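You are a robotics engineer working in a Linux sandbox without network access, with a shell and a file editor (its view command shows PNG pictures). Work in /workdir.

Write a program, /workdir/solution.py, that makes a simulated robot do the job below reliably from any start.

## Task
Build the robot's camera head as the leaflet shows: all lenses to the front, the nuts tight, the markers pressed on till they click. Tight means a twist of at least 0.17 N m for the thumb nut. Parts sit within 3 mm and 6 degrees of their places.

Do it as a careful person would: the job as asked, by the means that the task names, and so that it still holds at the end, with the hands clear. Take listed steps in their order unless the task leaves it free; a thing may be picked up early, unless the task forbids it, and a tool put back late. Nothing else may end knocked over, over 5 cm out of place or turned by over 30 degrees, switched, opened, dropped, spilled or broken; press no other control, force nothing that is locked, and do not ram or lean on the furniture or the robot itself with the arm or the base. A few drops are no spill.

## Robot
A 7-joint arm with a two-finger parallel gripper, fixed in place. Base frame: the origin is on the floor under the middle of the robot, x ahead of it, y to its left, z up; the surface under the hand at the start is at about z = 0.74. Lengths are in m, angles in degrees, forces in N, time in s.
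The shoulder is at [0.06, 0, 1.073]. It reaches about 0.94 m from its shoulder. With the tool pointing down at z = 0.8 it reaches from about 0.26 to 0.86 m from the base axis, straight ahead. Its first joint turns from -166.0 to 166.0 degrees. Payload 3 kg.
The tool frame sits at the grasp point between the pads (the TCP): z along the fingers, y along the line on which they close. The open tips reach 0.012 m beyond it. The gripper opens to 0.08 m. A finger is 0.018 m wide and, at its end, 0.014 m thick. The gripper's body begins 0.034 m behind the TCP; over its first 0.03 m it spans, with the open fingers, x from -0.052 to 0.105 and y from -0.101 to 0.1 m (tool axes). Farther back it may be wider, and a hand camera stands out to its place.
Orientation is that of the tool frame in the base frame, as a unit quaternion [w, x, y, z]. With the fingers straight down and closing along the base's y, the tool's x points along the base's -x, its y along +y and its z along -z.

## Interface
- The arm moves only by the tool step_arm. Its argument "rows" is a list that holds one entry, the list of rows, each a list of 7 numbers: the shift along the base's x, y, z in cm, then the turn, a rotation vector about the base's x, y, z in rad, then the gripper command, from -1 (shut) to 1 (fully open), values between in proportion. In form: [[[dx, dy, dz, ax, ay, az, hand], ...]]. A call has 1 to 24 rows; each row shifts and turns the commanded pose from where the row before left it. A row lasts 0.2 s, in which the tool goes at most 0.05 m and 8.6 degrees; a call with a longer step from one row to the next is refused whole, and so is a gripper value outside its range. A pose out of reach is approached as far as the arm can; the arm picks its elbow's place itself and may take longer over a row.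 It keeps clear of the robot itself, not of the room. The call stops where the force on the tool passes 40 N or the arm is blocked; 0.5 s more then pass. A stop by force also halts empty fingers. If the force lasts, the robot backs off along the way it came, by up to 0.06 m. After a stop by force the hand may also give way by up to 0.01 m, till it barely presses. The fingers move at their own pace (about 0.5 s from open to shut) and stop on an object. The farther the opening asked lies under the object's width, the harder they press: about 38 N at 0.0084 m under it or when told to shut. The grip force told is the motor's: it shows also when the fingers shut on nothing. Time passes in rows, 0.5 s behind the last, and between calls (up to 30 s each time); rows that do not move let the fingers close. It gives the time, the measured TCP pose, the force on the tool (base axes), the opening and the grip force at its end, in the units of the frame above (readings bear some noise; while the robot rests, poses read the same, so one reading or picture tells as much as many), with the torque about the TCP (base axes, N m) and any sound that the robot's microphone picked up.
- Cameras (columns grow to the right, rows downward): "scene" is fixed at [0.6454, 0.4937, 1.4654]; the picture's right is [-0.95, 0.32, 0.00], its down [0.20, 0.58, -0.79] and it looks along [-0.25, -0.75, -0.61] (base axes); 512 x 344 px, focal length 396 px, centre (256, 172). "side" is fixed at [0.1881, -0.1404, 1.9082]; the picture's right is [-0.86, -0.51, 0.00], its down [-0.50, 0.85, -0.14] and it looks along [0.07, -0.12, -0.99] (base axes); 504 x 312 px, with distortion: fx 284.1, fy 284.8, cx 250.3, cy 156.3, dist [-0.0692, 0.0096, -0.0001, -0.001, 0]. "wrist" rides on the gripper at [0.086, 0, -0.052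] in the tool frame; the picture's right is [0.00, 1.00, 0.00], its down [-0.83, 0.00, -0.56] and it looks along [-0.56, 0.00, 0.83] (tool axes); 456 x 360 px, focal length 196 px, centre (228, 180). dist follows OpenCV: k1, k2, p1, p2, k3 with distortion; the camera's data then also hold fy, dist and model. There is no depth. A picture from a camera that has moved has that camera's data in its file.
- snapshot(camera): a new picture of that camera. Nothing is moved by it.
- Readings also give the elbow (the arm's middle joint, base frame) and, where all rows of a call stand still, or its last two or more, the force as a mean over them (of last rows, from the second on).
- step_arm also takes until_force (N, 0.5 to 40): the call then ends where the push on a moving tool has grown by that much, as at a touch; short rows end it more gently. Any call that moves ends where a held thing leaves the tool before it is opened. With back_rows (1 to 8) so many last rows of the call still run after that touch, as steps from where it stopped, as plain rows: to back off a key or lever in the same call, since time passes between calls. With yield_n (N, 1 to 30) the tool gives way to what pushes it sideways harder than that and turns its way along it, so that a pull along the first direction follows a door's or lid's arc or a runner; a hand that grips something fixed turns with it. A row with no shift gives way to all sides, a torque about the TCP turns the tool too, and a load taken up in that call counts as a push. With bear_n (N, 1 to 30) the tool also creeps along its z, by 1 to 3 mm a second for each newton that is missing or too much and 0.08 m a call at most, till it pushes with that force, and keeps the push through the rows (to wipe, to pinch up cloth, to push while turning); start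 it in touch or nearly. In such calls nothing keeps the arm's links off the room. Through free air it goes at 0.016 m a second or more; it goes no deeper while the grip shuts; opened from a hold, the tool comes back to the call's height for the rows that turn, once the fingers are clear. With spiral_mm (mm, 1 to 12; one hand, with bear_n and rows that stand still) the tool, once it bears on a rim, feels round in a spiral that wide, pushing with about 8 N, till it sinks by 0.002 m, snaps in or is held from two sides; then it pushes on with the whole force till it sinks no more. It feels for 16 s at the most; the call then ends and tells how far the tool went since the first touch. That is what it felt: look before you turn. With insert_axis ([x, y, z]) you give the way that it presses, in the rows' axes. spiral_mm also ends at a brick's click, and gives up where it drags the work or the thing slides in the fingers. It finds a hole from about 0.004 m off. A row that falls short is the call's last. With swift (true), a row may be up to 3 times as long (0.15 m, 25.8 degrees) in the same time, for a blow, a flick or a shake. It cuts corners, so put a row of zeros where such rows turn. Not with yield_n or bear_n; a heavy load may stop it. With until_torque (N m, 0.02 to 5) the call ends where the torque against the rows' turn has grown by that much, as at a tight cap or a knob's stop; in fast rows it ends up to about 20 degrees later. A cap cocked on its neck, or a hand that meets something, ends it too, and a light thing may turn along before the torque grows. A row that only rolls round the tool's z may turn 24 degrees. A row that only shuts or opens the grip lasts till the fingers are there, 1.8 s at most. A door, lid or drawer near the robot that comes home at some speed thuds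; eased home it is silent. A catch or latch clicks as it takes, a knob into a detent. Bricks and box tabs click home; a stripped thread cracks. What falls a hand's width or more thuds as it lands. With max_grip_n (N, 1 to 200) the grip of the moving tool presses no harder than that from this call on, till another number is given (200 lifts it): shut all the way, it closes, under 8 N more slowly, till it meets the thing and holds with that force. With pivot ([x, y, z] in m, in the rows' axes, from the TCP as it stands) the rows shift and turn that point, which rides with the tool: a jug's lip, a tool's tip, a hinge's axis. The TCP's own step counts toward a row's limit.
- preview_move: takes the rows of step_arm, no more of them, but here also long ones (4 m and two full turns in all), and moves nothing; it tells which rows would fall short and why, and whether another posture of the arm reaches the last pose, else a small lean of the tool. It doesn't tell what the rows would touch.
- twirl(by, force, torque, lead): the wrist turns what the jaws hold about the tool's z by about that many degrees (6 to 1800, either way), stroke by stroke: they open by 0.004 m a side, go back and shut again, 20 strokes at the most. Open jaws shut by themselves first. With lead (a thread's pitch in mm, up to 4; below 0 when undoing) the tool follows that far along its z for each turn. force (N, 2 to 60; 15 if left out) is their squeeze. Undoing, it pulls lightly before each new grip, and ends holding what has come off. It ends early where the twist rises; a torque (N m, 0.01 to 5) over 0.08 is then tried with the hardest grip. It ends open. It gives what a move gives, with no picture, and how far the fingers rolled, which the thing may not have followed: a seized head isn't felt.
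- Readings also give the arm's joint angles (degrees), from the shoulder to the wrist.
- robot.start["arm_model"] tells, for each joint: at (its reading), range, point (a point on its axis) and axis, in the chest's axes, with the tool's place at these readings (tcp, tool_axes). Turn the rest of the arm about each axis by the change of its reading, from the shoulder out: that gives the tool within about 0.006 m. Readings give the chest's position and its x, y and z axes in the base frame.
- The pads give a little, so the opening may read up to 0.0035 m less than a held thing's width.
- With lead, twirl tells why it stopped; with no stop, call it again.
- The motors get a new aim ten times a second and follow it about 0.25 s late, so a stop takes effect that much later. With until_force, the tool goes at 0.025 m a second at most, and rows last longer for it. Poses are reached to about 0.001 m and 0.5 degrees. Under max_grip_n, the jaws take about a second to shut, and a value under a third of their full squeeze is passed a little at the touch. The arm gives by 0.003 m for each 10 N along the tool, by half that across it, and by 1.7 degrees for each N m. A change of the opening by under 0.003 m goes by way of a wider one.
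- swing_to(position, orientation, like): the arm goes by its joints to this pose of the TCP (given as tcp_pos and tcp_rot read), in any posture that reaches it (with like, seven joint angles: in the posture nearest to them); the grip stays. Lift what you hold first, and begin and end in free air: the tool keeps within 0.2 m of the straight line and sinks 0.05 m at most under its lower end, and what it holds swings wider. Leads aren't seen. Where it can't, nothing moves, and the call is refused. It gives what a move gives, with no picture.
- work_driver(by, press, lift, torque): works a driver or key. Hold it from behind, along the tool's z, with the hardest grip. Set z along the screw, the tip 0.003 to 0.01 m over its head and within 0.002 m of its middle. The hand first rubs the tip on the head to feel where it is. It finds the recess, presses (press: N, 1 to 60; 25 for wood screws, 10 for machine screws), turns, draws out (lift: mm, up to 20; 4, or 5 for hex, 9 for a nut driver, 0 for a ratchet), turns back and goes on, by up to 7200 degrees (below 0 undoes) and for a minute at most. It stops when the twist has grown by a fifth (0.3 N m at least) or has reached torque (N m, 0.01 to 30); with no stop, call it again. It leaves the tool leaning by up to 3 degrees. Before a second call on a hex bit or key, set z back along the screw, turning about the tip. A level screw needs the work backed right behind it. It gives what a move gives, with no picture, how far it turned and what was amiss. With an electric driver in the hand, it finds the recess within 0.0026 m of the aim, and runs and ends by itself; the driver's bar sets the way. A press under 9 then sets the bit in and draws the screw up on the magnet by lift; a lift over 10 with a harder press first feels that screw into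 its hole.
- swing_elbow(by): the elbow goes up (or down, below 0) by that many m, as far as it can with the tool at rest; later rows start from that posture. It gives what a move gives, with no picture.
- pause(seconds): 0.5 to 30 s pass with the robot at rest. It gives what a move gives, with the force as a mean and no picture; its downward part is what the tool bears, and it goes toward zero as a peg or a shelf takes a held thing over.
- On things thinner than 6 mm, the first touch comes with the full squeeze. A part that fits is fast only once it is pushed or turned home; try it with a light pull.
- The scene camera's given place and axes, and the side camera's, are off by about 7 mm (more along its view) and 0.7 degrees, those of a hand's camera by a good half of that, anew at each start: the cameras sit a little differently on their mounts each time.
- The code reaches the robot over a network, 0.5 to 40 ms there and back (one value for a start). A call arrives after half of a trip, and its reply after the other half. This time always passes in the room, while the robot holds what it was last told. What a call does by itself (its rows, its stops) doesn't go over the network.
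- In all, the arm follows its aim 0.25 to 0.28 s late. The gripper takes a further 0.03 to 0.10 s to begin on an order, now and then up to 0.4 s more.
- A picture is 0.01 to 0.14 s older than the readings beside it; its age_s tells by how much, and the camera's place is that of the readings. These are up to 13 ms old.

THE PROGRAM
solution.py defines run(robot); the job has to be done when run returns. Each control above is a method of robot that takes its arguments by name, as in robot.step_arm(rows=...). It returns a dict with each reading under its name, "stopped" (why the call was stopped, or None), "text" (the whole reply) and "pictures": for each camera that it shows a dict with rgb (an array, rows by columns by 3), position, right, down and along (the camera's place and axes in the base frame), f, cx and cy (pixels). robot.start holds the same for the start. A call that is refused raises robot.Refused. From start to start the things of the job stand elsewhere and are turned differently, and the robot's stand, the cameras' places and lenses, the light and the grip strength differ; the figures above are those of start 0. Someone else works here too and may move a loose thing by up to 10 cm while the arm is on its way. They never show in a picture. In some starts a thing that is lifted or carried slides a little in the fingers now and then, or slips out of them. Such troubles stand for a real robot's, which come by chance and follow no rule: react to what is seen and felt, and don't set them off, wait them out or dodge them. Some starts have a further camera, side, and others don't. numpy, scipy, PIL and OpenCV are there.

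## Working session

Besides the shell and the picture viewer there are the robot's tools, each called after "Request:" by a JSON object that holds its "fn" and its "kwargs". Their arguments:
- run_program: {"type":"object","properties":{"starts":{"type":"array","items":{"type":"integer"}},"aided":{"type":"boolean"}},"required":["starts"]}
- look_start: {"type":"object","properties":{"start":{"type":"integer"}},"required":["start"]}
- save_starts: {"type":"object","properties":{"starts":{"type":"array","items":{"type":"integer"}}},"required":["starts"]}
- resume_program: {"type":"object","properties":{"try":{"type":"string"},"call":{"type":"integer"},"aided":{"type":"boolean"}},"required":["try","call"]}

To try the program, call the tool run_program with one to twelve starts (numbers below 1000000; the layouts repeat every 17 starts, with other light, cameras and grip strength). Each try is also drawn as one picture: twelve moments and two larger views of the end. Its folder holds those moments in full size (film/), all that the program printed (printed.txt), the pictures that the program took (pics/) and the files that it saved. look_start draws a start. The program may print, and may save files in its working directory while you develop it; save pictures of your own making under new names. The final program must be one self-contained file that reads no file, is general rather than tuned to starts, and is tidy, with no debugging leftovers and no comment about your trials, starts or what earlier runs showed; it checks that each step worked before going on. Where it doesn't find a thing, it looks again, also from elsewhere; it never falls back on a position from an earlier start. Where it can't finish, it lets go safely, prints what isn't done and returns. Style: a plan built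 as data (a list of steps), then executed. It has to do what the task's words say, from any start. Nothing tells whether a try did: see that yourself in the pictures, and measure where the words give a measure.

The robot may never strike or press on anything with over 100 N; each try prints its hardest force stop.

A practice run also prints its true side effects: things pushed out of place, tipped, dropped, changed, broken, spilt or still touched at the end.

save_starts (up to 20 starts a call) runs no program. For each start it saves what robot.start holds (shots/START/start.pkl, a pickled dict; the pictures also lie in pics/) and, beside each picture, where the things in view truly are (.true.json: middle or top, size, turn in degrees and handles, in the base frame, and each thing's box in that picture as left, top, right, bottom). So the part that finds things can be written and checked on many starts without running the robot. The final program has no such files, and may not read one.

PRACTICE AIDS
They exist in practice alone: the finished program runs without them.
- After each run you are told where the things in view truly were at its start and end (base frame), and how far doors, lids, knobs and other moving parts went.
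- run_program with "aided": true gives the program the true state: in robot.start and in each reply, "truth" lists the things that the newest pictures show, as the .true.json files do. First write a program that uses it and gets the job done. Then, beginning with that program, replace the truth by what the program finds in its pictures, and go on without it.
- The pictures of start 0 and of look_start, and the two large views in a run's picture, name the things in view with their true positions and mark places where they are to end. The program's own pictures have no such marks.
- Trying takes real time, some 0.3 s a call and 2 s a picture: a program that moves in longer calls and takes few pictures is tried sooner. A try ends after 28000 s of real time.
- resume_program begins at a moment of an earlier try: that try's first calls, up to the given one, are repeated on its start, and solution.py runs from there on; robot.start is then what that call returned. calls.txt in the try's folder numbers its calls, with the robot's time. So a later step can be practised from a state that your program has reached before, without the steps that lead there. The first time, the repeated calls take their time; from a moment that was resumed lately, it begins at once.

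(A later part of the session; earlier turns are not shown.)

```bash
cd /workdir && cat src/g_eyes.py src/h_job.py
```

```text
# ---------------------------------------------------------------- keeping track of the things

Sighting = namedtuple("Sighting", "quality kind pose evidence")
FIXTURES = (BASE, PLATE_ON_STAND, TRAY, LEAFLET)
SURE = 0.3


@functools.cache
def rests(kind):
    """The poses in which a thing can lie on a level, the upright one first, each with its model."""
    tips = [("x", 0), ("x", 90), ("x", 180)] + ([] if kind.round else [("x", -90), ("y", 90), ("y", -90)])
    poses = [shifted(tip, -apply(tip, kind.model.corners)[:, 2].min() * UP) for tip in itertools.starmap(turn, tips)]
    return [(pose, Model(moved(kind.model.solids, pose), 1.0) if k else kind.model) for k, pose in enumerate(poses)]


def table_places(view, height):
    """The spots of the table's top that the view shows."""
    tone = cv2.GaussianBlur(tones(view.raw), (0, 0), 1.5)
    places = view.on_level(np.stack(np.meshgrid(*map(np.arange, view.size)), -1), height)[..., :2]
    near = np.linalg.norm(places - SHOULDER[:2], axis=-1) < 1.1
    greenness = -tone[..., 1] - tone[..., 2]
    colour = np.median(tone[near & (greenness > np.percentile(greenness[near], 70))], axis=0)
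    mask = near & (np.linalg.norm((tone - colour) * [0.2, 1, 1], axis=-1) < 0.09)
    mask = cv2.morphologyEx(mask.astype(np.uint8), cv2.MORPH_OPEN, np.ones((5, 5)))
    _, labels, stats, _ = cv2.connectedComponentsWithStats(mask)
    areas = stats[1:, cv2.CC_STAT_AREA]
    return places[np.isin(labels, 1 + np.flatnonzero(areas > 0.04 * areas.max()))].astype(np.float32)


class Bench:
    """What the robot knows of the table and the things on it, from the hand's camera."""

    def __init__(self, arm):
        self.arm, self.things, self.table = arm, [], 0.74
        self.gain, self.correction = np.ones(3), np.eye(4)
        self.outline = cv2.convexHull(table_places(View(arm.robot.start["pictures"]["scene"]), self.table))

    def all(self, kind):
        return [thing for thing in self.things if thing.kind is kind]

    def room(self, *without):
        return Room([thing for thing in self.things if thing not in without and thing.host is not self.arm], self.table)

    def inside_table(self, point):
        return cv2.pointPolygonTest(self.outline, (float(point[0]), float(point[1])), True)

    def look(self):
        picture = self.arm.robot.snapshot(camera="wrist")["pictures"]["wrist"]
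        hand = (hand_in_view(round(self.arm.width)), self.arm.pose)
        return View(picture, [hand]).balanced(self.gain, self.correction)

    def learn_colours(self, views):
        """Takes the table's known colour as the measure of the camera's cast."""
        pixels = np.vstack([view.raw[:220:4, ::4].reshape(-1, 3) for view in views])
        greenness = -tones(pixels)[:, 1:].sum(1)
        self.gain = np.array(COLOURS["table"]) / np.median(pixels[greenness > np.percentile(greenness, 60)], axis=0)

    def neighbours(self, kind, pose, without=()):
        middle = apply(pose, kind.model.middle)
        return [(thing.kind.model, thing.pose) for thing in self.things if thing not in without and (
            thing.host is self.arm or np.linalg.norm(thing.middle - middle) < kind.model.radius + thing.kind.model.radius + 0.05)]

    def match(self, kind, pose, views, free=FLAT, spans=(6, 3, 1.5, 1), without=(), axes=np.eye(3), most=400):
        """Fits a thing to the views from a guess. Tells how good the match is and how much speaks for it."""
        others = self.neighbours(kind, pose, without)
        result = fit(kind.model, pose, views, free, spans, others, axes, most=most)
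        quality = result.support * likeness(kind.model, result.pose, views, others)
        return Sighting(quality, kind, result.pose, result.length * (result.support - 0.45))

    def grounded(self, kind, pose, without=()):
        """The pose, raised or lowered till the thing stands on the table or on what lies there."""
        over = apply(pose, kind.model.middle) * [1, 1, 0] + 2 * UP
        floor = self.table
        for thing in self.things:
            if thing.kind in (TRAY, STAND, BASE, TOP_PLATE) and thing not in without and thing.kind is not kind:
                run, _ = thing.kind.model.cast(apply(inverse(thing.pose), over), -thing.pose[2:3, :3])
                floor = max(floor, 2 - run[0])
        return shifted(pose, (floor - apply(pose, kind.model.corners)[:, 2].min()) * UP)

    def taken(self, sighting, without=()):
        """Whether a thing that is already known fills the place of this sighting."""
        points = apply(sighting.pose, sighting.kind.skin[::max(1, len(sighting.kind.skin) // 200)])
        for thing in self.things:
            if thing not in without and thing.kind is not STAND:
                local, corners = apply(inverse(thing.pose), points), thing.kind.model.corners
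                top = TRAY_TOP * MM if thing.kind is TRAY else corners[:, 2].max()
                within = (local > corners.min(0) - [MM, MM, 0.03]) & (local < [*corners.max(0)[:2] + MM, top + MM])
                if within.all(1).mean() > (0.9 if thing.kind is TRAY else 0.3):
                    return True
        return False

    def sightings(self, kind, count, evidence, views, ways=1, allowed=True, without=()):
        """The places at which the views may show such a thing, in the first so many of its ways to lie."""
        found = []
        for number, (rest, model) in enumerate(rests(kind)[:ways]):
            span = 360 if abs(rest[2, 2]) < 0.5 else kind.period
            turns = list(range(0, span, 3 if kind is LEAFLET else 6 if model.radius > 0.05 else 15))
            free = slack(20, 20, 3, 6, 6, 20) if number else FLAT
            for _, spot in search(model, evidence, turns, count + (2 if kind in FIXTURES else 5), allowed):
                poses = [spot @ alike @ rest for alike in kind.lookalikes]
                poses = poses if kind in FIXTURES else [self.grounded(kind, pose, without) for pose in poses]
                near = nearest_views(views, kind.model, poses[0], 4)
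                if near:
                    found.append(max((self.match(kind, pose, near, free, (5, 3, 1.5), without, most=120) for pose in poses),
                                     key=lambda sighting: sighting.evidence))
        return sorted(found, key=lambda sighting: -sighting.quality)

    def take_stock(self, wanted, views, least=SURE):
        """Adds the wanted kinds of things that are still missing, the big ones first."""
        def missing(kind):
            return wanted.count(kind) - len(self.all(kind))

        def admit(found):
            for sighting in sorted(found, key=lambda sighting: -sighting.quality):
                if sighting.quality > least and missing(sighting.kind) and not self.taken(sighting):
                    self.things.append(Thing(sighting.kind, sighting.pose))

        if missing(LEAFLET):
            admit(self.sightings(LEAFLET, 1, Evidence(views, SHOULDER, 1.1, self.table, 6 * MM, [0]), views))
        low, high = np.maximum(self.outline[:, 0].min(0), -1), np.minimum(self.outline[:, 0].max(0), 1)
        evidence = Evidence(views, (low + high) / 2, (high - low).max() / 2 + 0.1, self.table, 4 * MM, LEVELS)
        allowed = np.linalg.norm(evidence.places - SHOULDER[:2], axis=1) < 1.0
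        for leaflet in self.all(LEAFLET):
            local = (evidence.places - leaflet.pose[:2, 3]) @ leaflet.pose[:2, :2]
            allowed &= (np.abs(local[:, 0]) > 0.21) | (local[:, 1] < 0)
        for big in (True, False):
            kinds = [kind for kind in dict.fromkeys(wanted) if missing(kind) and (kind.model.radius > 0.09) == big]
            admit([sighting for kind in kinds if kind is not LEAFLET
                   for sighting in self.sightings(kind, wanted.count(kind), evidence, views, allowed=allowed)])
        return [kind for kind in dict.fromkeys(wanted) if missing(kind)]

    def markers_on(self, tray, views):
        """The best match of a marker for each of the tray's pins, the best first."""
        found = [max((self.match(kind, tray.pose @ at(x, y, TRAY_TOP), views, slack(0.5, 0.5), (2, 1.5), most=150)
                      for kind in (SHORT_MARKER, LONG_MARKER)), key=lambda sighting: sighting.evidence) for x, y in TRAY_PINS]
        return sorted(found, key=lambda sighting: -sighting.evidence)


# ---------------------------------------------------------------- the work

class Mishap(Exception):
    """Something did not go as planned."""


class Worker:
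    """Finds, takes and fits the parts."""

    def __init__(self, robot):
        self.arm = Arm(robot)
        self.bench = Bench(self.arm)
        self.held = self.hold = None

    # ---- getting about

    def boxes(self):
        """The hand and what it holds."""
        boxes = hand_boxes(max(self.arm.width, self.arm.opening))
        if self.held:
            corners = apply(self.held.local, self.held.kind.model.corners) / MM
            boxes = np.vstack([boxes, [np.c_[corners.min(0), corners.max(0)]]])
        return boxes

    def glide(self, goal):
        """Goes straight to a pose near the work, feeling for anything in the way."""
        if not self.arm.move(goal, until_force=8):
            raise Mishap("the hand met something on its way")

    def travel(self, goal):
        """Goes to a pose: straight if that is short and clear, else up, over everything and down."""
        arm, room, boxes = self.arm, self.bench.room(), self.boxes()
        need = min(room.gap(arm.pose, boxes), room.gap(goal, boxes)) - 2
        near = np.linalg.norm((goal - arm.pose)[:2, 3]) < 40 * MM and apart(goal, arm.pose)[1] < 12
        if not (near and all(room.gap(pose, boxes) >= need for pose in straight(arm.pose, goal, 10 * MM))):
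            tallest = max(apply(thing.pose, thing.kind.model.corners)[:, 2].max()
                          for thing in self.bench.things if thing.kind is not LEAFLET and thing is not self.held)
            way = plan_way(arm.pose, goal, boxes, room, tallest + 16 * MM + max(hang(arm.pose, boxes), hang(goal, boxes)))
            if way is None:
                raise Mishap("there is no clear way")
            top, swings = way
            if apart(arm.pose, top)[0] > 2 and not arm.move(top, 15 * MM):
                raise Mishap("the hand was stopped as it rose")
            if not all(arm.swing(pose, joints) for pose, joints in swings):
                raise Mishap("the arm could not swing there")
        if max(apart(arm.pose, goal)) > 2:
            self.glide(goal)

    def view_of(self, point, bearing=None, tilt=15, distance=150):
        """Goes where the camera sees the point well and takes a picture."""
        bearing = azimuth(point) if bearing is None else bearing
        vantage = plan_vantage(point, bearing, tilt, distance, self.boxes(), self.bench.room())
        if vantage is None:
            raise Mishap("there is no place to look from")
        self.travel(vantage)
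        return self.bench.look()

    # ---- getting to know the table

    def sweep(self, rings, z):
        """Pictures of the table from high arcs round the robot, above all that stands on it."""
        inside = [a for a in range(-160, 161, 2) if self.bench.inside_table(polar(0.62, a, 0)) > 0.12] or [-90, 90]
        bearings = np.linspace(inside[0], inside[-1], 2 + (inside[-1] - inside[0]) // 22)
        views = []
        for ring in rings:
            here = azimuth(self.arm.pose[:3, 3])
            for bearing in bearings[::1 if abs(here - bearings[0]) < abs(here - bearings[-1]) else -1]:
                pose = tool_pose(polar(ring, bearing, z), bearing, -15)
                joints = posture(pose)[0]
                if joints is not None and self.arm.swing(pose, joints):
                    views.append(self.bench.look())
        spots = [table_places(view, self.bench.table) for view in views]
        self.bench.outline = cv2.convexHull(np.vstack([self.bench.outline[:, 0], *spots]))
        return views

    def calibrate(self, base, far_views):
        """Looks at the base from all round to learn how the camera sits on the hand. Returns the views if it worked."""
        bench, bearing = self.bench, azimuth(base.middle)
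        views = [self.view_of(base.middle, bearing + aside, tilt, 200)
                 for aside, tilt in ((-60, 48), (0, -8), (60, 22), (120, 48), (180, 22), (240, -8))]

        def solve(pose, correction, used, spans):
            return fit(BASE.model, pose, [view.balanced(bench.gain, correction) for view in used],
                       slack(20, 20, 10, yaw=10), spans, mount=slack(4, 4, 4, 0.6, 0.6, 0.6))

        best = max((solve(base.pose @ alike, np.eye(4), views, (10, 7, 5, 3, 2, 1.5, 1)) for alike in BASE.lookalikes),
                   key=lambda result: result.support)
        if best.support < 0.65:
            return []
        far_views = [view for view in far_views
                     if fit(BASE.model, best.pose, [view.balanced(bench.gain, best.correction)], slack(), (2,)).support > 0.4]
        best = solve(best.pose, best.correction, views + far_views, (3, 2, 1.5, 1, 1))
        bench.correction, bench.table = best.correction, best.pose[2, 3]
        base.put(best.pose)
        return views

    def survey(self, wanted):
        """Finds all that the plan needs, looking again from elsewhere for what is missing."""
        bench, views, calibrated = self.bench, [], False
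        for rings, z in (((0.36, 0.62), 1.05), ((0.5, 0.3), 1.1), ((0.7, 0.42), 1.07)):
            views += self.sweep(rings, z)
            bench.learn_colours(views)
            if not calibrated:
                bench.things = []
                bench.take_stock([LEAFLET, BASE], [view.balanced(bench.gain, np.eye(4)) for view in views], 0.15)
                close = self.calibrate(bench.all(BASE)[0], views) if bench.all(BASE) and bench.all(LEAFLET) else []
                if not close:
                    continue
                views, calibrated, bench.things = views + close, True, bench.all(BASE)
            missing = bench.take_stock(wanted, [view.balanced(bench.gain, bench.correction) for view in views])
            if not missing:
                return self.sort_out()
        raise Mishap("not found: " + ", ".join(kind.name for kind in (missing if calibrated else [BASE])))

    def sort_out(self):
        """Tells the top plate from its stand, and the markers on their tray."""
        bench = self.bench
        both, tray = bench.all(PLATE_ON_STAND)[0], bench.all(TRAY)[0]
        bench.things.remove(both)
        bench.things += [Thing(STAND, both.pose), Thing(TOP_PLATE, both.pose @ at(z=RAILS))]
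        views = []
        for aside in (0, 50, -50, 180):
            views.append(self.view_of(tray.middle, azimuth(tray.middle) + aside, 35, 210))
            self.follow(tray, views[-1])
            found = bench.markers_on(tray, views[-2:])[:4]
            if found[-1].quality > SURE and sum(sighting.kind is LONG_MARKER for sighting in found) == 2:
                bench.things += [Thing(sighting.kind, sighting.pose, tray) for sighting in found]
                return
        raise Mishap("the markers are not on their tray")

    # ---- following the things

    def follow(self, thing, view):
        """Finds the thing anew in the view, or near where it was. Tells whether it was still about in its place."""
        bench, kind, before = self.bench, thing.kind, thing.pose
        riders = [other for other in bench.things if other.host is thing]
        sighting = bench.match(kind, before, [view], spans=(8, 4, 2, 1.5, 1), without=[thing])
        if sighting.quality < GOOD:
            evidence = Evidence([view], thing.middle, 0.14 + kind.model.radius, bench.table, 4 * MM, LEVELS)
            found = bench.sightings(kind, 1, evidence, [view], without=[thing, *riders])
            found = [other for other in found if not bench.taken(other, [thing, *riders])]
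            sighting = max([sighting, *found], key=lambda other: other.quality)
        if sighting.quality < SURE:
            raise Mishap(f"the {kind.name} is not to be seen")
        root = thing.host if thing.seated else thing
        root.put(sighting.pose @ inverse(before) @ root.pose, root.host)
        return apart(sighting.pose, before)[0] < 4

    def find_front(self, thing):
        """Looks at a part from its sides till it is clear which of them is the front."""
        views = []
        for aside in (0, 180, 90, -90):
            bearing = heading(thing.pose) + 90
            bearing += aside + 180 * (abs(wrap(bearing - azimuth(thing.middle))) > 90)
            views.append(self.view_of(thing.middle, bearing, 40 if thing.kind is SENSOR else 15, 110 + 600 * thing.kind.model.radius))
            if not self.follow(thing, views[-1]):
                views = views[-1:]
            found = sorted((self.bench.match(thing.kind, thing.pose @ alike, views, without=[thing])
                            for alike in thing.kind.lookalikes), key=lambda sighting: -sighting.evidence)
            thing.put(found[0].pose)
            if found[0].evidence > found[1].evidence + 15:
                return
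        raise Mishap(f"the front of the {thing.kind.name} can't be made out")

    # ---- taking and setting down

    def pick(self, thing, goals):
        """Takes the thing in a grasp that suits one of the goals. Returns the tool's pose at that goal."""
        arm, bench = self.arm, self.bench
        for _ in range(3):
            if len(thing.kind.lookalikes) > 1:
                self.find_front(thing)
            route = plan_route(thing, goals, bench.room(thing))
            if route is None:
                raise Mishap(f"there is no way to grip the {thing.kind.name}")
            grasp, arm.opening = inverse(thing.pose) @ route.pick, route.opening
            if all(self.hover_over(thing, grasp, height) for height in (HOVER,)):
                break
        else:
            raise Mishap(f"the {thing.kind.name} does not stay where it is")
        tool = thing.pose @ grasp
        arm.move(shifted(tool, 25 * MM * way_out(thing.pose)))
        self.glide(tool)
        arm.grip(0)
        if abs(arm.width + 1 - route.grasp.width) > 4:
            arm.grip(route.opening)
            raise Mishap(f"the fingers missed the {thing.kind.name}")
        view = bench.look()
        standing = bench.match(thing.kind, thing.pose, [view], spans=(6, 3, 1.5, 1), without=[thing]).pose
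        self.held = thing
        thing.put(standing, arm)
        self.hold = inverse(self.in_hand(view).pose) @ standing
        arm.move(shifted(arm.pose, HOVER * MM * way_out(standing)), 10 * MM)
        return route.place @ inverse(route.grasp.tool)

    def hover_over(self, thing, grasp, height):
        self.travel(shifted(thing.pose @ grasp, height * MM * way_out(thing.pose)))
        if abs(self.arm.width - self.arm.opening) > 2:
            self.arm.grip(self.arm.opening)
        return self.follow(thing, self.bench.look())

    def in_hand(self, view):
        thing = self.held
        return self.bench.match(thing.kind, thing.pose, [view], slack(3, 0.5, 3, 0.5, 6, 1), (6, 3, 1.5, 1), [thing],
                                self.arm.pose[:3, :3])

    def check_hold(self, view):
        """Finds out how the held part sits in the fingers now."""
        if self.arm.width < 8:
            raise Mishap(f"the {self.held.kind.name} slipped out")
        now = self.in_hand(view).pose @ self.hold
        if max(apart(now, self.held.pose)) > 1.2:
            self.held.put(now, self.arm)

    def let_go(self, pose, host=None):
        """Opens the fingers and draws them back from the part, which is then taken to have this pose."""
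        thing, self.held = self.held, None
        line = way_out(thing.pose)
        thing.put(pose, host)
        self.arm.grip(self.arm.width + 1 + RELEASE)
        self.arm.move(shifted(self.arm.aim, HOVER * MM * line), 6 * MM)

    def lower(self, goal, force, beyond=3.0):
        """Lowers the held part till it bears on something. Tells how many mm it stays above the goal."""
        tool = goal @ inverse(self.held.local)
        heights = np.arange(self.arm.pose[2, 3] - tool[2, 3] - 2.2 * MM, -beyond * MM, -2.2 * MM)
        self.arm.aim = self.arm.pose
        self.arm.follow([shifted(tool, z * UP) for z in [*heights, -beyond * MM]], until_force=force)
        return self.short_of(goal)

    def short_of(self, goal):
        return (self.held.pose - goal)[2, 3] / MM

    def line_up(self, step, host, goal):
        """Brings the held part just over its place. Returns the goal as it lies now."""
        arm, relative = self.arm, inverse(host.pose) @ goal
        for _ in range(4):
            entry = shifted(host.pose @ relative, (step.entry + 4) * MM * UP)
            tool = entry @ inverse(self.held.local)
            self.travel(shifted(tool, 20 * MM * way_out(entry)) @ at(y=step.aside))
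            view = self.bench.look()
            self.check_hold(view)
            if self.follow(host, view):
                break
        entry = shifted(host.pose @ relative, (step.entry + 4) * MM * UP)
        tool = entry @ inverse(self.held.local)
        if step.aside:
            arm.move(shifted(tool, 20 * MM * UP))
        self.glide(tool)
        return host.pose @ relative

    # ---- the ways to fit a part

    def set_in(self, goal):
        for _ in range(2):
            if self.lower(goal, 4) < 1.5:
                return True
            self.arm.bear(8, spiral_mm=4)
        return self.short_of(goal) < 1.5

    def screw_on(self, goal):
        arm = self.arm
        if self.lower(goal, 3) > THREAD + 2:
            arm.bear(6, spiral_mm=3)
        if self.short_of(goal) > THREAD + 2:
            return False
        axis = arm.pose
        for _ in range(5):
            if arm.call("twirl", by=1800, force=15, torque=0.25, lead=1.0)["stopped"]:
                break
            arm.opening = arm.width
            upright = turn("z", heading(arm.pose) - heading(axis))[:3, :3] @ axis[:3, :3]
            arm.move(frame([*axis[:2, 3], arm.pose[2, 3]], upright))
        return True

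    def press_on(self, goal):
        arm = self.arm
        arm.sounds = []
        if self.lower(goal, 3) > 4:
            arm.bear(5, spiral_mm=3)
        for force in (12, 20, 28):
            if "snap" not in arm.sounds and self.short_of(goal) < 4:
                arm.bear(force)
        return "snap" in arm.sounds

    def fit_part(self, step):
        bench = self.bench
        host = bench.all(step.host)[0]
        loose = [thing for thing in bench.all(step.kind) if not thing.seated]
        goals = [(host.pose @ step.seat @ step.tilt, 0)]
        routes = [plan_route(thing, goals, bench.room(thing)) for thing in loose]
        thing = loose[int(np.argmin([route.cost if route else np.inf for route in routes]))]
        goal = self.pick(thing, goals)
        for _ in range(3):
            goal = self.line_up(step, host, goal)
            if getattr(self, step.way)(goal):
                break
            self.arm.move(shifted(self.arm.pose, (step.entry + 5) * MM * UP), 5 * MM)
        else:
            raise Mishap(f"the {thing.kind.name} would not go in")
        self.let_go(goal @ inverse(step.tilt), bench.all(BASE)[0])
        thing.seated = True
        self.follow(host, bench.look())


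# ---------------------------------------------------------------- the plan

GOOD = 0.5
Step = namedtuple("Step", "name kind host seat entry way tilt aside", defaults=("set_in", np.eye(4), 0))
RIM, PIN, THREAD = 4.7, 10.0, 6.0
CORNERS = list(zip(("front left", "back left", "front right", "back right"), STUDS))
PLAN = [
    Step("left blue camera", BLUE_CAMERA, BASE, at(-62, -16, DECK), RIM),
    Step("orange camera", ORANGE_CAMERA, BASE, at(0, -16, DECK), RIM),
    Step("right blue camera", BLUE_CAMERA, BASE, at(62, -16, DECK), RIM),
    Step("circuit board", BOARD, BASE, at(0, 28, DECK), PIN),
    *[Step(f"{name} spacer", SPACER, BASE, at(x, y, DECK), STUD_TOP - DECK) for name, (x, y) in CORNERS],
    Step("top plate", TOP_PLATE, BASE, at(z=DECK + SPACER_HEIGHT), STUD_TOP - DECK - SPACER_HEIGHT, aside=70),
    *[Step(f"{name} thumb nut", NUT, TOP_PLATE, at(x, y, PLATE), STUD_TOP - DECK - SPACER_HEIGHT - PLATE, "screw_on")
      for name, (x, y) in CORNERS],
    Step("left short marker", SHORT_MARKER, TOP_PLATE, at(-18, 18, PLATE), PIN, "press_on"),
    Step("right short marker", SHORT_MARKER, TOP_PLATE, at(54, 18, PLATE), PIN, "press_on"),
    Step("left long marker", LONG_MARKER, TOP_PLATE, at(-54, 18, PLATE), PIN, "press_on"),
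    Step("right long marker", LONG_MARKER, TOP_PLATE, at(18, 18, PLATE), PIN, "press_on"),
    # The sensor goes in tipped forward on its front edge, so that the hand passes the long markers.
    Step("depth sensor", SENSOR, TOP_PLATE, at(0, -11, PLATE), RIM, tilt=at(y=-11.5) @ turn("x", 17) @ at(y=12)),
    Step("left lamp", LAMP, TOP_PLATE, at(-84, 0, PLATE), RIM),
    Step("right lamp", LAMP, TOP_PLATE, at(84, 0, PLATE), RIM),
]


def run(robot):
    worker = Worker(robot)
    parts = [step.kind for step in PLAN if step.kind not in (TOP_PLATE, SHORT_MARKER, LONG_MARKER)]
    worker.survey([LEAFLET, BASE, TRAY, PLATE_ON_STAND, *parts])
    for step in PLAN:
        worker.fit_part(step)
        print("done:", step.name)
```

```bash
cd /workdir && cat dev/build.py dev/trace.py dev/p.sh dev/rl.py dev/lib.py dev/t10.py dev/t15.py; ls runs | tail -30
```

```text
"""build.py final | dev [stop_step] | resume RUN STEP [stop_step] [extra.py]"""
import sys,glob,pickle,base64,zlib
src=''.join(open(f).read() for f in sorted(glob.glob('/workdir/src/*.py')))
a=sys.argv[1:]
extra=''.join(open(x).read() for x in a if x.endswith('.py')); a=[x for x in a if not x.endswith('.py')]
if a[0]!='final':
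    src+=open('/workdir/dev/trace.py').read()
    if a[0]=='dev' and len(a)>1: src+='\n_sv=Worker.survey\n_all=list(PLAN)\n_fp=Worker.fit_part\ndef _f(w,step):\n    if [s.name for s in PLAN].index(step.name)>=%d: _before_step(w,step); raise KeyError("stop")\n    _fp(w,step)\nWorker.fit_part=_f\n'%int(a[1])
    if a[0]=='resume':
        s=pickle.load(open('/workdir/runs/%s/step_%02d.pkl'%(a[1],int(a[2])),'rb')); stop=int(a[3]) if len(a)>3 else 99
        src+='''
_ST=_pk.loads(_zl.decompress(_b64.b64decode(%r)))
def _bi(b,arm): b.arm=arm
Bench.__init__=_bi
def _sv(w,*a): _restore(w,_ST); _S['calls']=_ST['calls']
Worker.survey=_sv
_fp=Worker.fit_part
def _f(w,step):
    k=[s.name for s in PLAN].index(step.name)
    if k>=%d: _before_step(w,step); raise KeyError("stop")
    if k>=%d: _fp(w,step)
import builtins as _bi_
def print(*a,**k):
    if a[:1]!=('done:',): _bi_.print(*a,**k)
Worker.fit_part=_f
'''%(base64.b64encode(zlib.compress(pickle.dumps(s))).decode(),stop,int(a[2]))
        print('resume at call',s['calls'])
    if a[0]=='at':
        s=pickle.load(open('/workdir/runs/%s/%s.pkl'%(a[1],a[2]),'rb')); s.pop('png',0)
        src+='''
_ST=_pk.loads(_zl.decompress(_b64.b64decode(%r)))
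def _bi(b,arm): b.arm=arm
Bench.__init__=_bi
def _worker(robot):
    w=Worker(robot); _restore(w,_ST); _S['calls']=_ST['calls']
    w.held=next((t for t in w.bench.things if t.host is w.arm),None); return w
'''%base64.b64encode(zlib.compress(pickle.dumps(s))).decode()
        print('resume at call',s['calls'])
    src+=extra
open('/workdir/solution.py','w').write(src); compile(src,'solution.py','exec'); print(len(src.split('\n')),'lines')


# ---- DEV TRACE
import pickle as _pk, time as _time, traceback as _tb, base64 as _b64, zlib as _zl
_KINDS={k:v for k,v in globals().items() if isinstance(v,Kind)}; _KN={id(v):k for k,v in _KINDS.items()}
_S={'looks':0,'calls':0,'w':None}
def _ps(p):
    r=Rotation.from_matrix(p[:3,:3]).as_euler('xyz',degrees=True); return '[%.1f %.1f %.1f|%.1f %.1f %.1f]'%(*(p[:3,3]*1e3),*r)
def _log(*a): print('%4d %6.1f'%(_S['calls'],_S['w'].arm.reply['clock']),*a,flush=True)
def _state(w):
    b=w.bench
    return dict(things=[(_KN[id(t.kind)],t.pose,'arm' if t.host is w.arm else b.things.index(t.host) if t.host in b.things else None,t.seated) for t in b.things],
        table=b.table,gain=b.gain,correction=b.correction,outline=b.outline,tool=w.arm.pose,width=w.arm.width,calls=_S['calls'],opening=w.arm.opening)
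def _restore(w,s):
    b=w.bench; b.table,b.gain,b.correction,b.outline=s['table'],s['gain'],s['correction'],s['outline']
    b.things=[Thing(_KINDS[k],p) for k,p,_,_ in s['things']]
    for t,(k,p,h,se) in zip(b.things,s['things']):
        t.seated=se
        if h is not None: t.put(p,w.arm if h=='arm' else b.things[h])
    w.arm.opening=s['opening']
def _wrap(cls,name,after=None,before=None):
    f=getattr(cls,name)
    def g(self,*a,**k):
        c=before(self,*a,**k) if before else None
        r=f(self,*a,**k)
        if after: after(self,r,c,*a,**k)
        return r
    setattr(cls,name,g)
def _after_call(arm,r,c,control,**k):
    _S['calls']+=1
    t=r['text']; extra=[l for l in t.split('\n') if not l.startswith(('clock','tcp_','ft_force','torque','gripper_','joint angles','elbow','chest','truth','joints allow','mean force'))]
    odd=r.get('stopped') or control!='step_arm' and control!='swing_to' or 'sound' in t.lower() or 'click' in t or 'thud' in t or 'bear_n' in k
    if odd: _log('  CALL',control,{a:b for a,b in k.items() if a!='rows'},'|',' '.join(extra).replace('the force on the tool changed by as much as was asked','TOUCH').replace("; the commanded pose now lies on the row's line, as far along as the tool got",'').replace('; the commanded pose is now the measured one','')[:400],'F',r['ft_force'],'T',r['torque'],'z %.1f w %.1f'%(arm.pose[2,3]*1e3,arm.width))
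_wrap(Arm,'call',_after_call)
def _after_look(b,v,c):
    _S['calls']+=1; _S['looks']+=1; v.number=_S['looks']
    _pk.dump(dict(_state(_S['w']),png=cv2.imencode('.png',v.raw.astype('u1'))[1],told=v.told,focal=v.focal,centre=v.centre),open('look_%03d.pkl'%_S['looks'],'wb'))
_wrap(Bench,'look',_after_look)
_wrap(Arm,'swing',lambda a,r,c,pose,j:None if r and abs(a.joints-j).max()<8 else _log('  SWING',r,_ps(pose),np.round(j),np.round(a.joints)))
_m=Bench.match
def _match(self,kind,pose,views,free=FLAT,spans=(6,3,1.5,1),without=(),axes=np.eye(3),most=400):
    r=_m(self,kind,pose,views,free,spans,without,axes,most)
    if most==400: _log('  match',kind.name,[v.number for v in views],'q %.2f e %.0f'%(r.quality,r.evidence),'d',_ps(inverse(pose)@r.pose),'' if axes is np.eye(3) else '')
    return r
Bench.match=_match
_p=plan_route
def plan_route(thing,goals,room):
    t=_time.time(); r=_p(thing,goals,room)
    if r is None or _time.time()-t>2: _log('  route',thing.kind.name,r and round(r.cost),'%.1fs'%(_time.time()-t))
    _S['route']=r; return r
_wrap(Worker,'pick',lambda w,r,c,thing,*a,**k:_log('  picked',thing.kind.name,'cost %.0f lean %.0f w %.1f'%(_S['route'].cost,lean_of(_S['route'].pick),w.arm.width),'local',_ps(thing.local),'hold',_ps(w.hold)))
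_wrap(Worker,'lower',lambda w,r,c,*a,**k:_log('  lower short %.2f'%r,'F',w.arm.reply['ft_force'],'off',_ps(inverse(a[0])@w.held.pose)))
_wrap(Worker,'survey',lambda w,r,c,*a:(_log('SURVEY table %.2f'%(w.bench.table*1e3),'corr',_ps(w.bench.correction)),[print('      ',t.kind.name,_ps(t.pose)) for t in w.bench.things]))
def _before_step(w,step):
    k=[s.name for s in PLAN].index(step.name); _pk.dump(_state(w),open('step_%02d.pkl'%k,'wb')); _log('STEP',k,step.name)
_wrap(Worker,'fit_part',None,_before_step)
_wrap(Worker,'__init__',lambda w,r,c,robot:_S.update(w=w))
_mi=Mishap.__init__
def _mishap(self,*a): _log('MISHAP',*a); Exception.__init__(self,*a)
Mishap.__init__=_mishap
_run=run
def run(robot):
    try: _run(robot)
    except KeyError as e: print('KeyError',e) if e.args==('stop',) else _tb.print_exc(file=__import__('sys').stdout)
    except Exception: _tb.print_exc(file=__import__('sys').stdout)
#!/bin/bash
# p.sh [run-number] [egrep pattern] : compact printed.txt
d=$(ls -d /workdir/runs/${1:-}* | tail -1)
grep -v "^       " $d/printed.txt | grep -v "until_force.*TOUCH F\|^done" | grep -E "${2:-.}" | sed "s/the tool went since the first touch/went/; s/-0\.0\b/0/g; s/\b0\.0\b/0/g; s/: it sank and bears again, or is held from two sides/ SANK/; s/'insert_axis': \[0, 0, -1\], //; s/  */ /g" | cut -c1-${3:-260}
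"""offline access to traced runs"""
exec(open('dev/lib.py').read())
import types,os
KINDS={k:v for k,v in globals().items() if isinstance(v,Kind)}
def state(run,n,what='look'): return pickle.load(open('runs/%s/%s_%0*d.pkl'%(run,what,3 if what=='look' else 2,n),'rb'))
def bench_of(s):
    b=Bench.__new__(Bench); b.arm=types.SimpleNamespace(pose=s['tool'],width=s['width']); b.table,b.gain,b.correction,b.outline=s['table'],s['gain'],s['correction'],s['outline']
    b.things=[Thing(KINDS[k],p) for k,p,_,_ in s['things']]
    for t,(k,p,h,se) in zip(b.things,s['things']):
        t.seated=se
        if h is not None: t.put(p,b.arm if h=='arm' else b.things[h])
    return b
def look(run,n,cal=None):
    s=state(run,n); cal=cal or s; T=s['told']
    d=dict(rgb=cv2.imdecode(s['png'],1),position=T[:3,3],right=T[:3,0],down=T[:3,1],along=T[:3,2],f=s['focal'][0],cx=s['centre'][0]+.5,cy=s['centre'][1]+.5)
    v=View(d,[(hand_in_view(round(s['width'])),s['tool'])]).balanced(cal['gain'],cal['correction']); v.number=n; v.tool=s['tool']; return v
def show(run,ns,kinds=None,s=2,cols=3,out='v/a.png',nxt=0):
    ims=[]
    for n in ns:
        v=look(run,n); b=bench_of(state(run,n+nxt)); im=cv2.resize(v.rgb.clip(0,255).astype('u1')[...,::-1],None,fx=s,fy=s,interpolation=cv2.INTER_CUBIC)
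        for t in b.things:
            if t.kind is LEAFLET or (kinds is not None and t.kind not in kinds): continue
            o=visible_outline(v,t.kind.model,t.pose,b.neighbours(t.kind,t.pose,[t]),most=600)
            for q in v.project(apply(t.pose,o.points)): cv2.circle(im,tuple(np.round((q+.5)*s*8-4).astype(int)),4,(0,255,255),-1,shift=3)
        cv2.putText(im,str(n),(5,22),0,.8,(0,0,255),2); ims.append(im)
    ims+=[ims[0]*0]*(-len(ims)%cols); cv2.imwrite(out,np.vstack([np.hstack(ims[i:i+cols]) for i in range(0,len(ims),cols)]))
import glob,pickle,sys,time,json
for _f in sorted(glob.glob('/workdir/src/*.py')): exec(compile(open(_f).read(),_f,'exec'))
def load(f,corr=np.eye(4)):
    d=pickle.load(open(f,'rb')); v=View(d['pic']); v.pose=v.told@corr; v.name=f
    v.tool=frame(d['last']['tcp_pos'],Rotation.from_quat(np.roll(d['last']['tcp_rot'],-1)).as_matrix()); v.blockers=[(hand_in_view(round(d['last'].get('gripper_width',.08)*1000)),v.tool)]; return v
def rectify(v,pose,z,xr,yr,s=4,grid=10):
    X,Y=np.meshgrid(np.arange(xr[0],xr[1],1/s),np.arange(yr[1],yr[0],-1/s))
    im=cv2.remap(v.rgb,v.project(apply(pose,np.stack([X,Y,X*0+z],-1)*MM)).astype('f4'),None,cv2.INTER_CUBIC).clip(0,255).astype('u1')[...,::-1].copy()
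    if grid:
      for a in range(int(np.ceil(xr[0]/grid))*grid,xr[1],grid):
        for b in range(int(np.ceil(yr[0]/grid))*grid,yr[1],grid): cv2.circle(im,(int((a-xr[0])*s),int((yr[1]-b)*s)),1+(a==0 or b==0),(0,0,255),-1)
    return im
def draw(v,items,s=3,pad=15,others=(),size=None):
    im=cv2.resize(v.rgb.clip(0,255).astype('u1')[...,::-1],None,fx=s,fy=s,interpolation=cv2.INTER_CUBIC); allp=[]
    for m,p in items:
        o=visible_outline(v,m,p,others,most=2000); px=v.project(apply(p,o.points)); allp.append(px)
        for q in px: cv2.circle(im,tuple(np.round((q+.5)*s*8-4).astype(int)),6,(0,255,255),-1,shift=3)
    P=np.vstack(allp)
    if size:
        c=(P.min(0)+P.max(0))/2 if len(P) else v.size/2
        return cv2.getRectSubPix(im,(size[0],size[1]),tuple((c*s).tolist()))
    return im
def ps(p):
    r=Rotation.from_matrix(p[:3,:3]).as_euler('xyz',degrees=True); return '[%.2f %.2f %.2f | %.2f %.2f %.2f]'%(*(p[:3,3]*1e3),*r)
def fitdims(make,params,pose,views,free=FLAT,mount=None,iters=4,span=2,others=()):
    """make(**params)->solids ; fits numeric params + pose (+mount)"""
    names=list(params); p=dict(params)
    for it in range(iters):
        m=Model(make(**p)); f=fit(m,pose,views,free,spans=(span,1.5),mount=mount,others=others,most=1500); pose=f.pose
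        S0=make(**p); J=[];r=[];W=[]
        dS=[make(**{**p,n:p[n]+.01}) for n in names]
        for v in views:
            o=visible_outline(v,m,pose,others,1500)
            if not len(o.points): continue
            e,c=find_edges(v,o,pose,span if it<iters-2 else 1.2)
            from scipy.spatial import cKDTree
            sid=m.edges[cKDTree(m.edges[:,:3]).query(o.points)[1],13].astype(int)
            def res(X,P=pose): return ((v.project(apply(P,X))-e)*o.normals).sum(1)
            r0=res(o.points); cols=[]
            for S in dS:
                X=o.points.copy()
                for k in np.unique(sid):
                    A=np.c_[S0[k].points,np.ones(len(S0[k].points))]; D=np.linalg.lstsq(A,S[k].points-S0[k].points,rcond=None)[0]
                    X[sid==k]+=np.c_[X[sid==k],np.ones((sid==k).sum())]@D
                cols.append((res(X)-r0)/.01)
            for i in np.flatnonzero(free):
                t=np.zeros(6);t[i]=1e-5; cols.append((res(o.points,pose@twist(t))-r0)/1e-2)
            if mount is not None:
                for i in range(6):
                    t=np.zeros(6);t[i]=1e-5; P0=v.pose; v.pose=P0@twist(t); cols.append((res(o.points)-r0)/1e-2); v.pose=P0
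            J.append(np.array(cols).T); r.append(r0); W.append(o.weights*c)
        J=np.vstack(J);r=np.concatenate(r);W=np.concatenate(W);d=np.zeros(J.shape[1])
        for k in range(5):
            w=W/(1+((r+J@d)/(.7 if it else 1.5))**2)**2; N=J.T@(w[:,None]*J)+np.eye(len(d))*.01; d=-np.linalg.solve(N,J.T@(w*r))
        for n,x in zip(names,d): p[n]+=x
        t=np.zeros(6); nf=len(np.flatnonzero(free)); t[np.flatnonzero(free)]=d[len(names):len(names)+nf]*1e-3; pose=pose@twist(t)
        if mount is not None:
            for v in views: v.pose=v.pose@twist(d[-6:]*1e-3)
    sd=np.sqrt(np.diag(np.linalg.inv(N)))
    print(' '.join('%s=%.2f(%.2f)'%(n,p[n],s) for n,s in zip(names,sd)),'| pose',ps(pose),'support %.2f rms %.2f'%(f.support,np.sqrt((w*(r+J@d)**2).sum()/w.sum())))
    return p,pose
__name__='x'
exec(open('dev/t8.py').read())
K={'head base':BASE,'top plate':TOP_PLATE,'tray':TRAY,'blue camera':BLUE_CAMERA,'orange camera':ORANGE_CAMERA,'circuit board':BOARD,'spacer':SPACER,'depth sensor':SENSOR,'yellow lamp':LAMP,'thumb nut':NUT}
def world(r):
    V=prep(r); m=LEAFLET.model
    E=Evidence(V,SHOULDER,1.1,.74,6*MM,[0]); s,p=search(m,E,list(range(0,360,3)),1)[0]
    T=[Thing(K[n],q) for n,q in truth(r) if n in K]+[Thing(LEAFLET,p)]
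    T+=[Thing(STAND,t.pose@at(z=-20)) for t in T if t.kind is TOP_PLATE]
    return T
TOP=DECK+SPACER_HEIGHT+PLATE
SEATS=[(BLUE_CAMERA,at(-62,-16,DECK)),(ORANGE_CAMERA,at(0,-16,DECK)),(BLUE_CAMERA,at(62,-16,DECK)),(BOARD,at(0,28,DECK))]+[(SPACER,at(x,y,DECK)) for x,y in STUDS]+[(TOP_PLATE,at(z=TOP-6))]+[(NUT,at(x,y,TOP)) for x,y in STUDS]+[('m',0),(SENSOR,at(0,-11+.6-12,TOP)@turn('x',17)@at(y=12)),(LAMP,at(-84,0,TOP)),(LAMP,at(84,0,TOP))]
for r in [RUNS[int(a)] for a in sys.argv[1:]]:
    T=world(r); base=T[0]; out=[]; t0=time.time()
    for kind,seat in SEATS:
        if kind=='m':
            T+=[Thing(k,base.pose@at(x,18,TOP)) for k,x in ((LONG_MARKER,-54),(SHORT_MARKER,-18),(LONG_MARKER,18),(SHORT_MARKER,54))]; continue
        C=[t for t in T if t.kind is kind and not t.seated]
        if not C: continue
        t=C[0]; t1=time.time(); room=Room([o for o in T if o is not t],.74); R=plan_route(t,[(base.pose@seat,0)],room)
        if R is None: out.append('%s NONE r=%.2f'%(kind.name,radius(t.pose[:3,3])))
        else: out.append('%s %.0f(%d,%d g%.1f)%s'%(kind.name[:3],R.cost,lean_of(R.pick),lean_of(R.place),room.gap(R.place,hand_boxes(R.grasp.width+RELEASE)),' %.1fs'%(time.time()-t1) if time.time()-t1>1 else ''))
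        t.put(base.pose@seat); t.seated=True
    print(r[-7:],'%.0fs'%(time.time()-t0),' '.join(out))
exec(open('dev/ds.py').read())
import types
WANT=[LEAFLET,BASE,TRAY,PLATE_ON_STAND,BLUE_CAMERA,BLUE_CAMERA,ORANGE_CAMERA,BOARD,SENSOR,LAMP,LAMP]+[SPACER,NUT]*4
N={'base':'head base','lamp':'yellow lamp'}
for r in [RUNS[int(a)] for a in sys.argv[1:]]:
    V=views(r); T=truth(r); t0=time.time()
    arm=types.SimpleNamespace(robot=types.SimpleNamespace(start={'pictures':{'scene':pickle.load(open(r+'/start.pkl','rb'))['scene']}}))
    B=Bench(arm); B.learn_colours(V)
    for v in V: v.balanced(B.gain,B.correction)
    b=T[0][1]; W=nearest_views(V,BASE.model,b,8); f=fit(BASE.model,b,W,slack(1,1,yaw=1),(8,6,4,3,2,1.5),mount=slack(4,4,4,.6,.6,.6),most=200); B.correction=f.correction
    for v in V: v.balanced(B.gain,B.correction)
    miss=B.take_stock(WANT,V); out=[]
    for t in B.things:
        if t.kind is STAND: continue
        d=[(np.linalg.norm((t.pose-q)[:2,3])*1e3,wrap(heading(t.pose)-heading(q))) for nn,q in T if nn==N.get(t.kind.name,t.kind.name)]; d=min(d) if d else (0,0)
        q=B.match(t.kind,t.pose,nearest_views(V,t.kind.model,t.pose,4),spans=(1.5,),without=[t]).quality
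        a=0 if t.kind.round else wrap(d[1]*360/t.kind.period)*t.kind.period/360
        out.append('%s%.2f'%(t.kind.name[:2],q)+('(%d,%d)'%(d[0],a) if d[0]>7 or abs(a)>8 else ''))
    for kind in miss:
        for n,q in T:
            if n==N.get(kind.name,kind.name) and min([np.linalg.norm((t.pose-q)[:2,3]) for t in B.all(kind)]+[1])>.01:
                W=nearest_views(V,kind.model,q,4); out.append('| %s q=%.2f'%(n,B.match(kind,q,W).quality)); cv2.imwrite('/tmp/m%s.png'%r.split('start')[1],np.vstack([draw(w,[(kind.model,q)],3,size=(360,200)) for w in (W*4)[:4]]))
    print(r[-7:],'%.0fs'%(time.time()-t0),[k.name for k in miss],' '.join(out))
010_start0
010_start2
010_start3
010_start4
010_start5
010_start6
010_start7
010_start8
010_start9
011_start1
011_start10
011_start11
011_start12
011_start13
011_start14
011_start15
011_start16
011_start26
012_start1
013_start1
014_start1
015_start1
016_start1
017_start1
018_start1
019_start1
020_start1
020_start2
020_start3
020_start6
```

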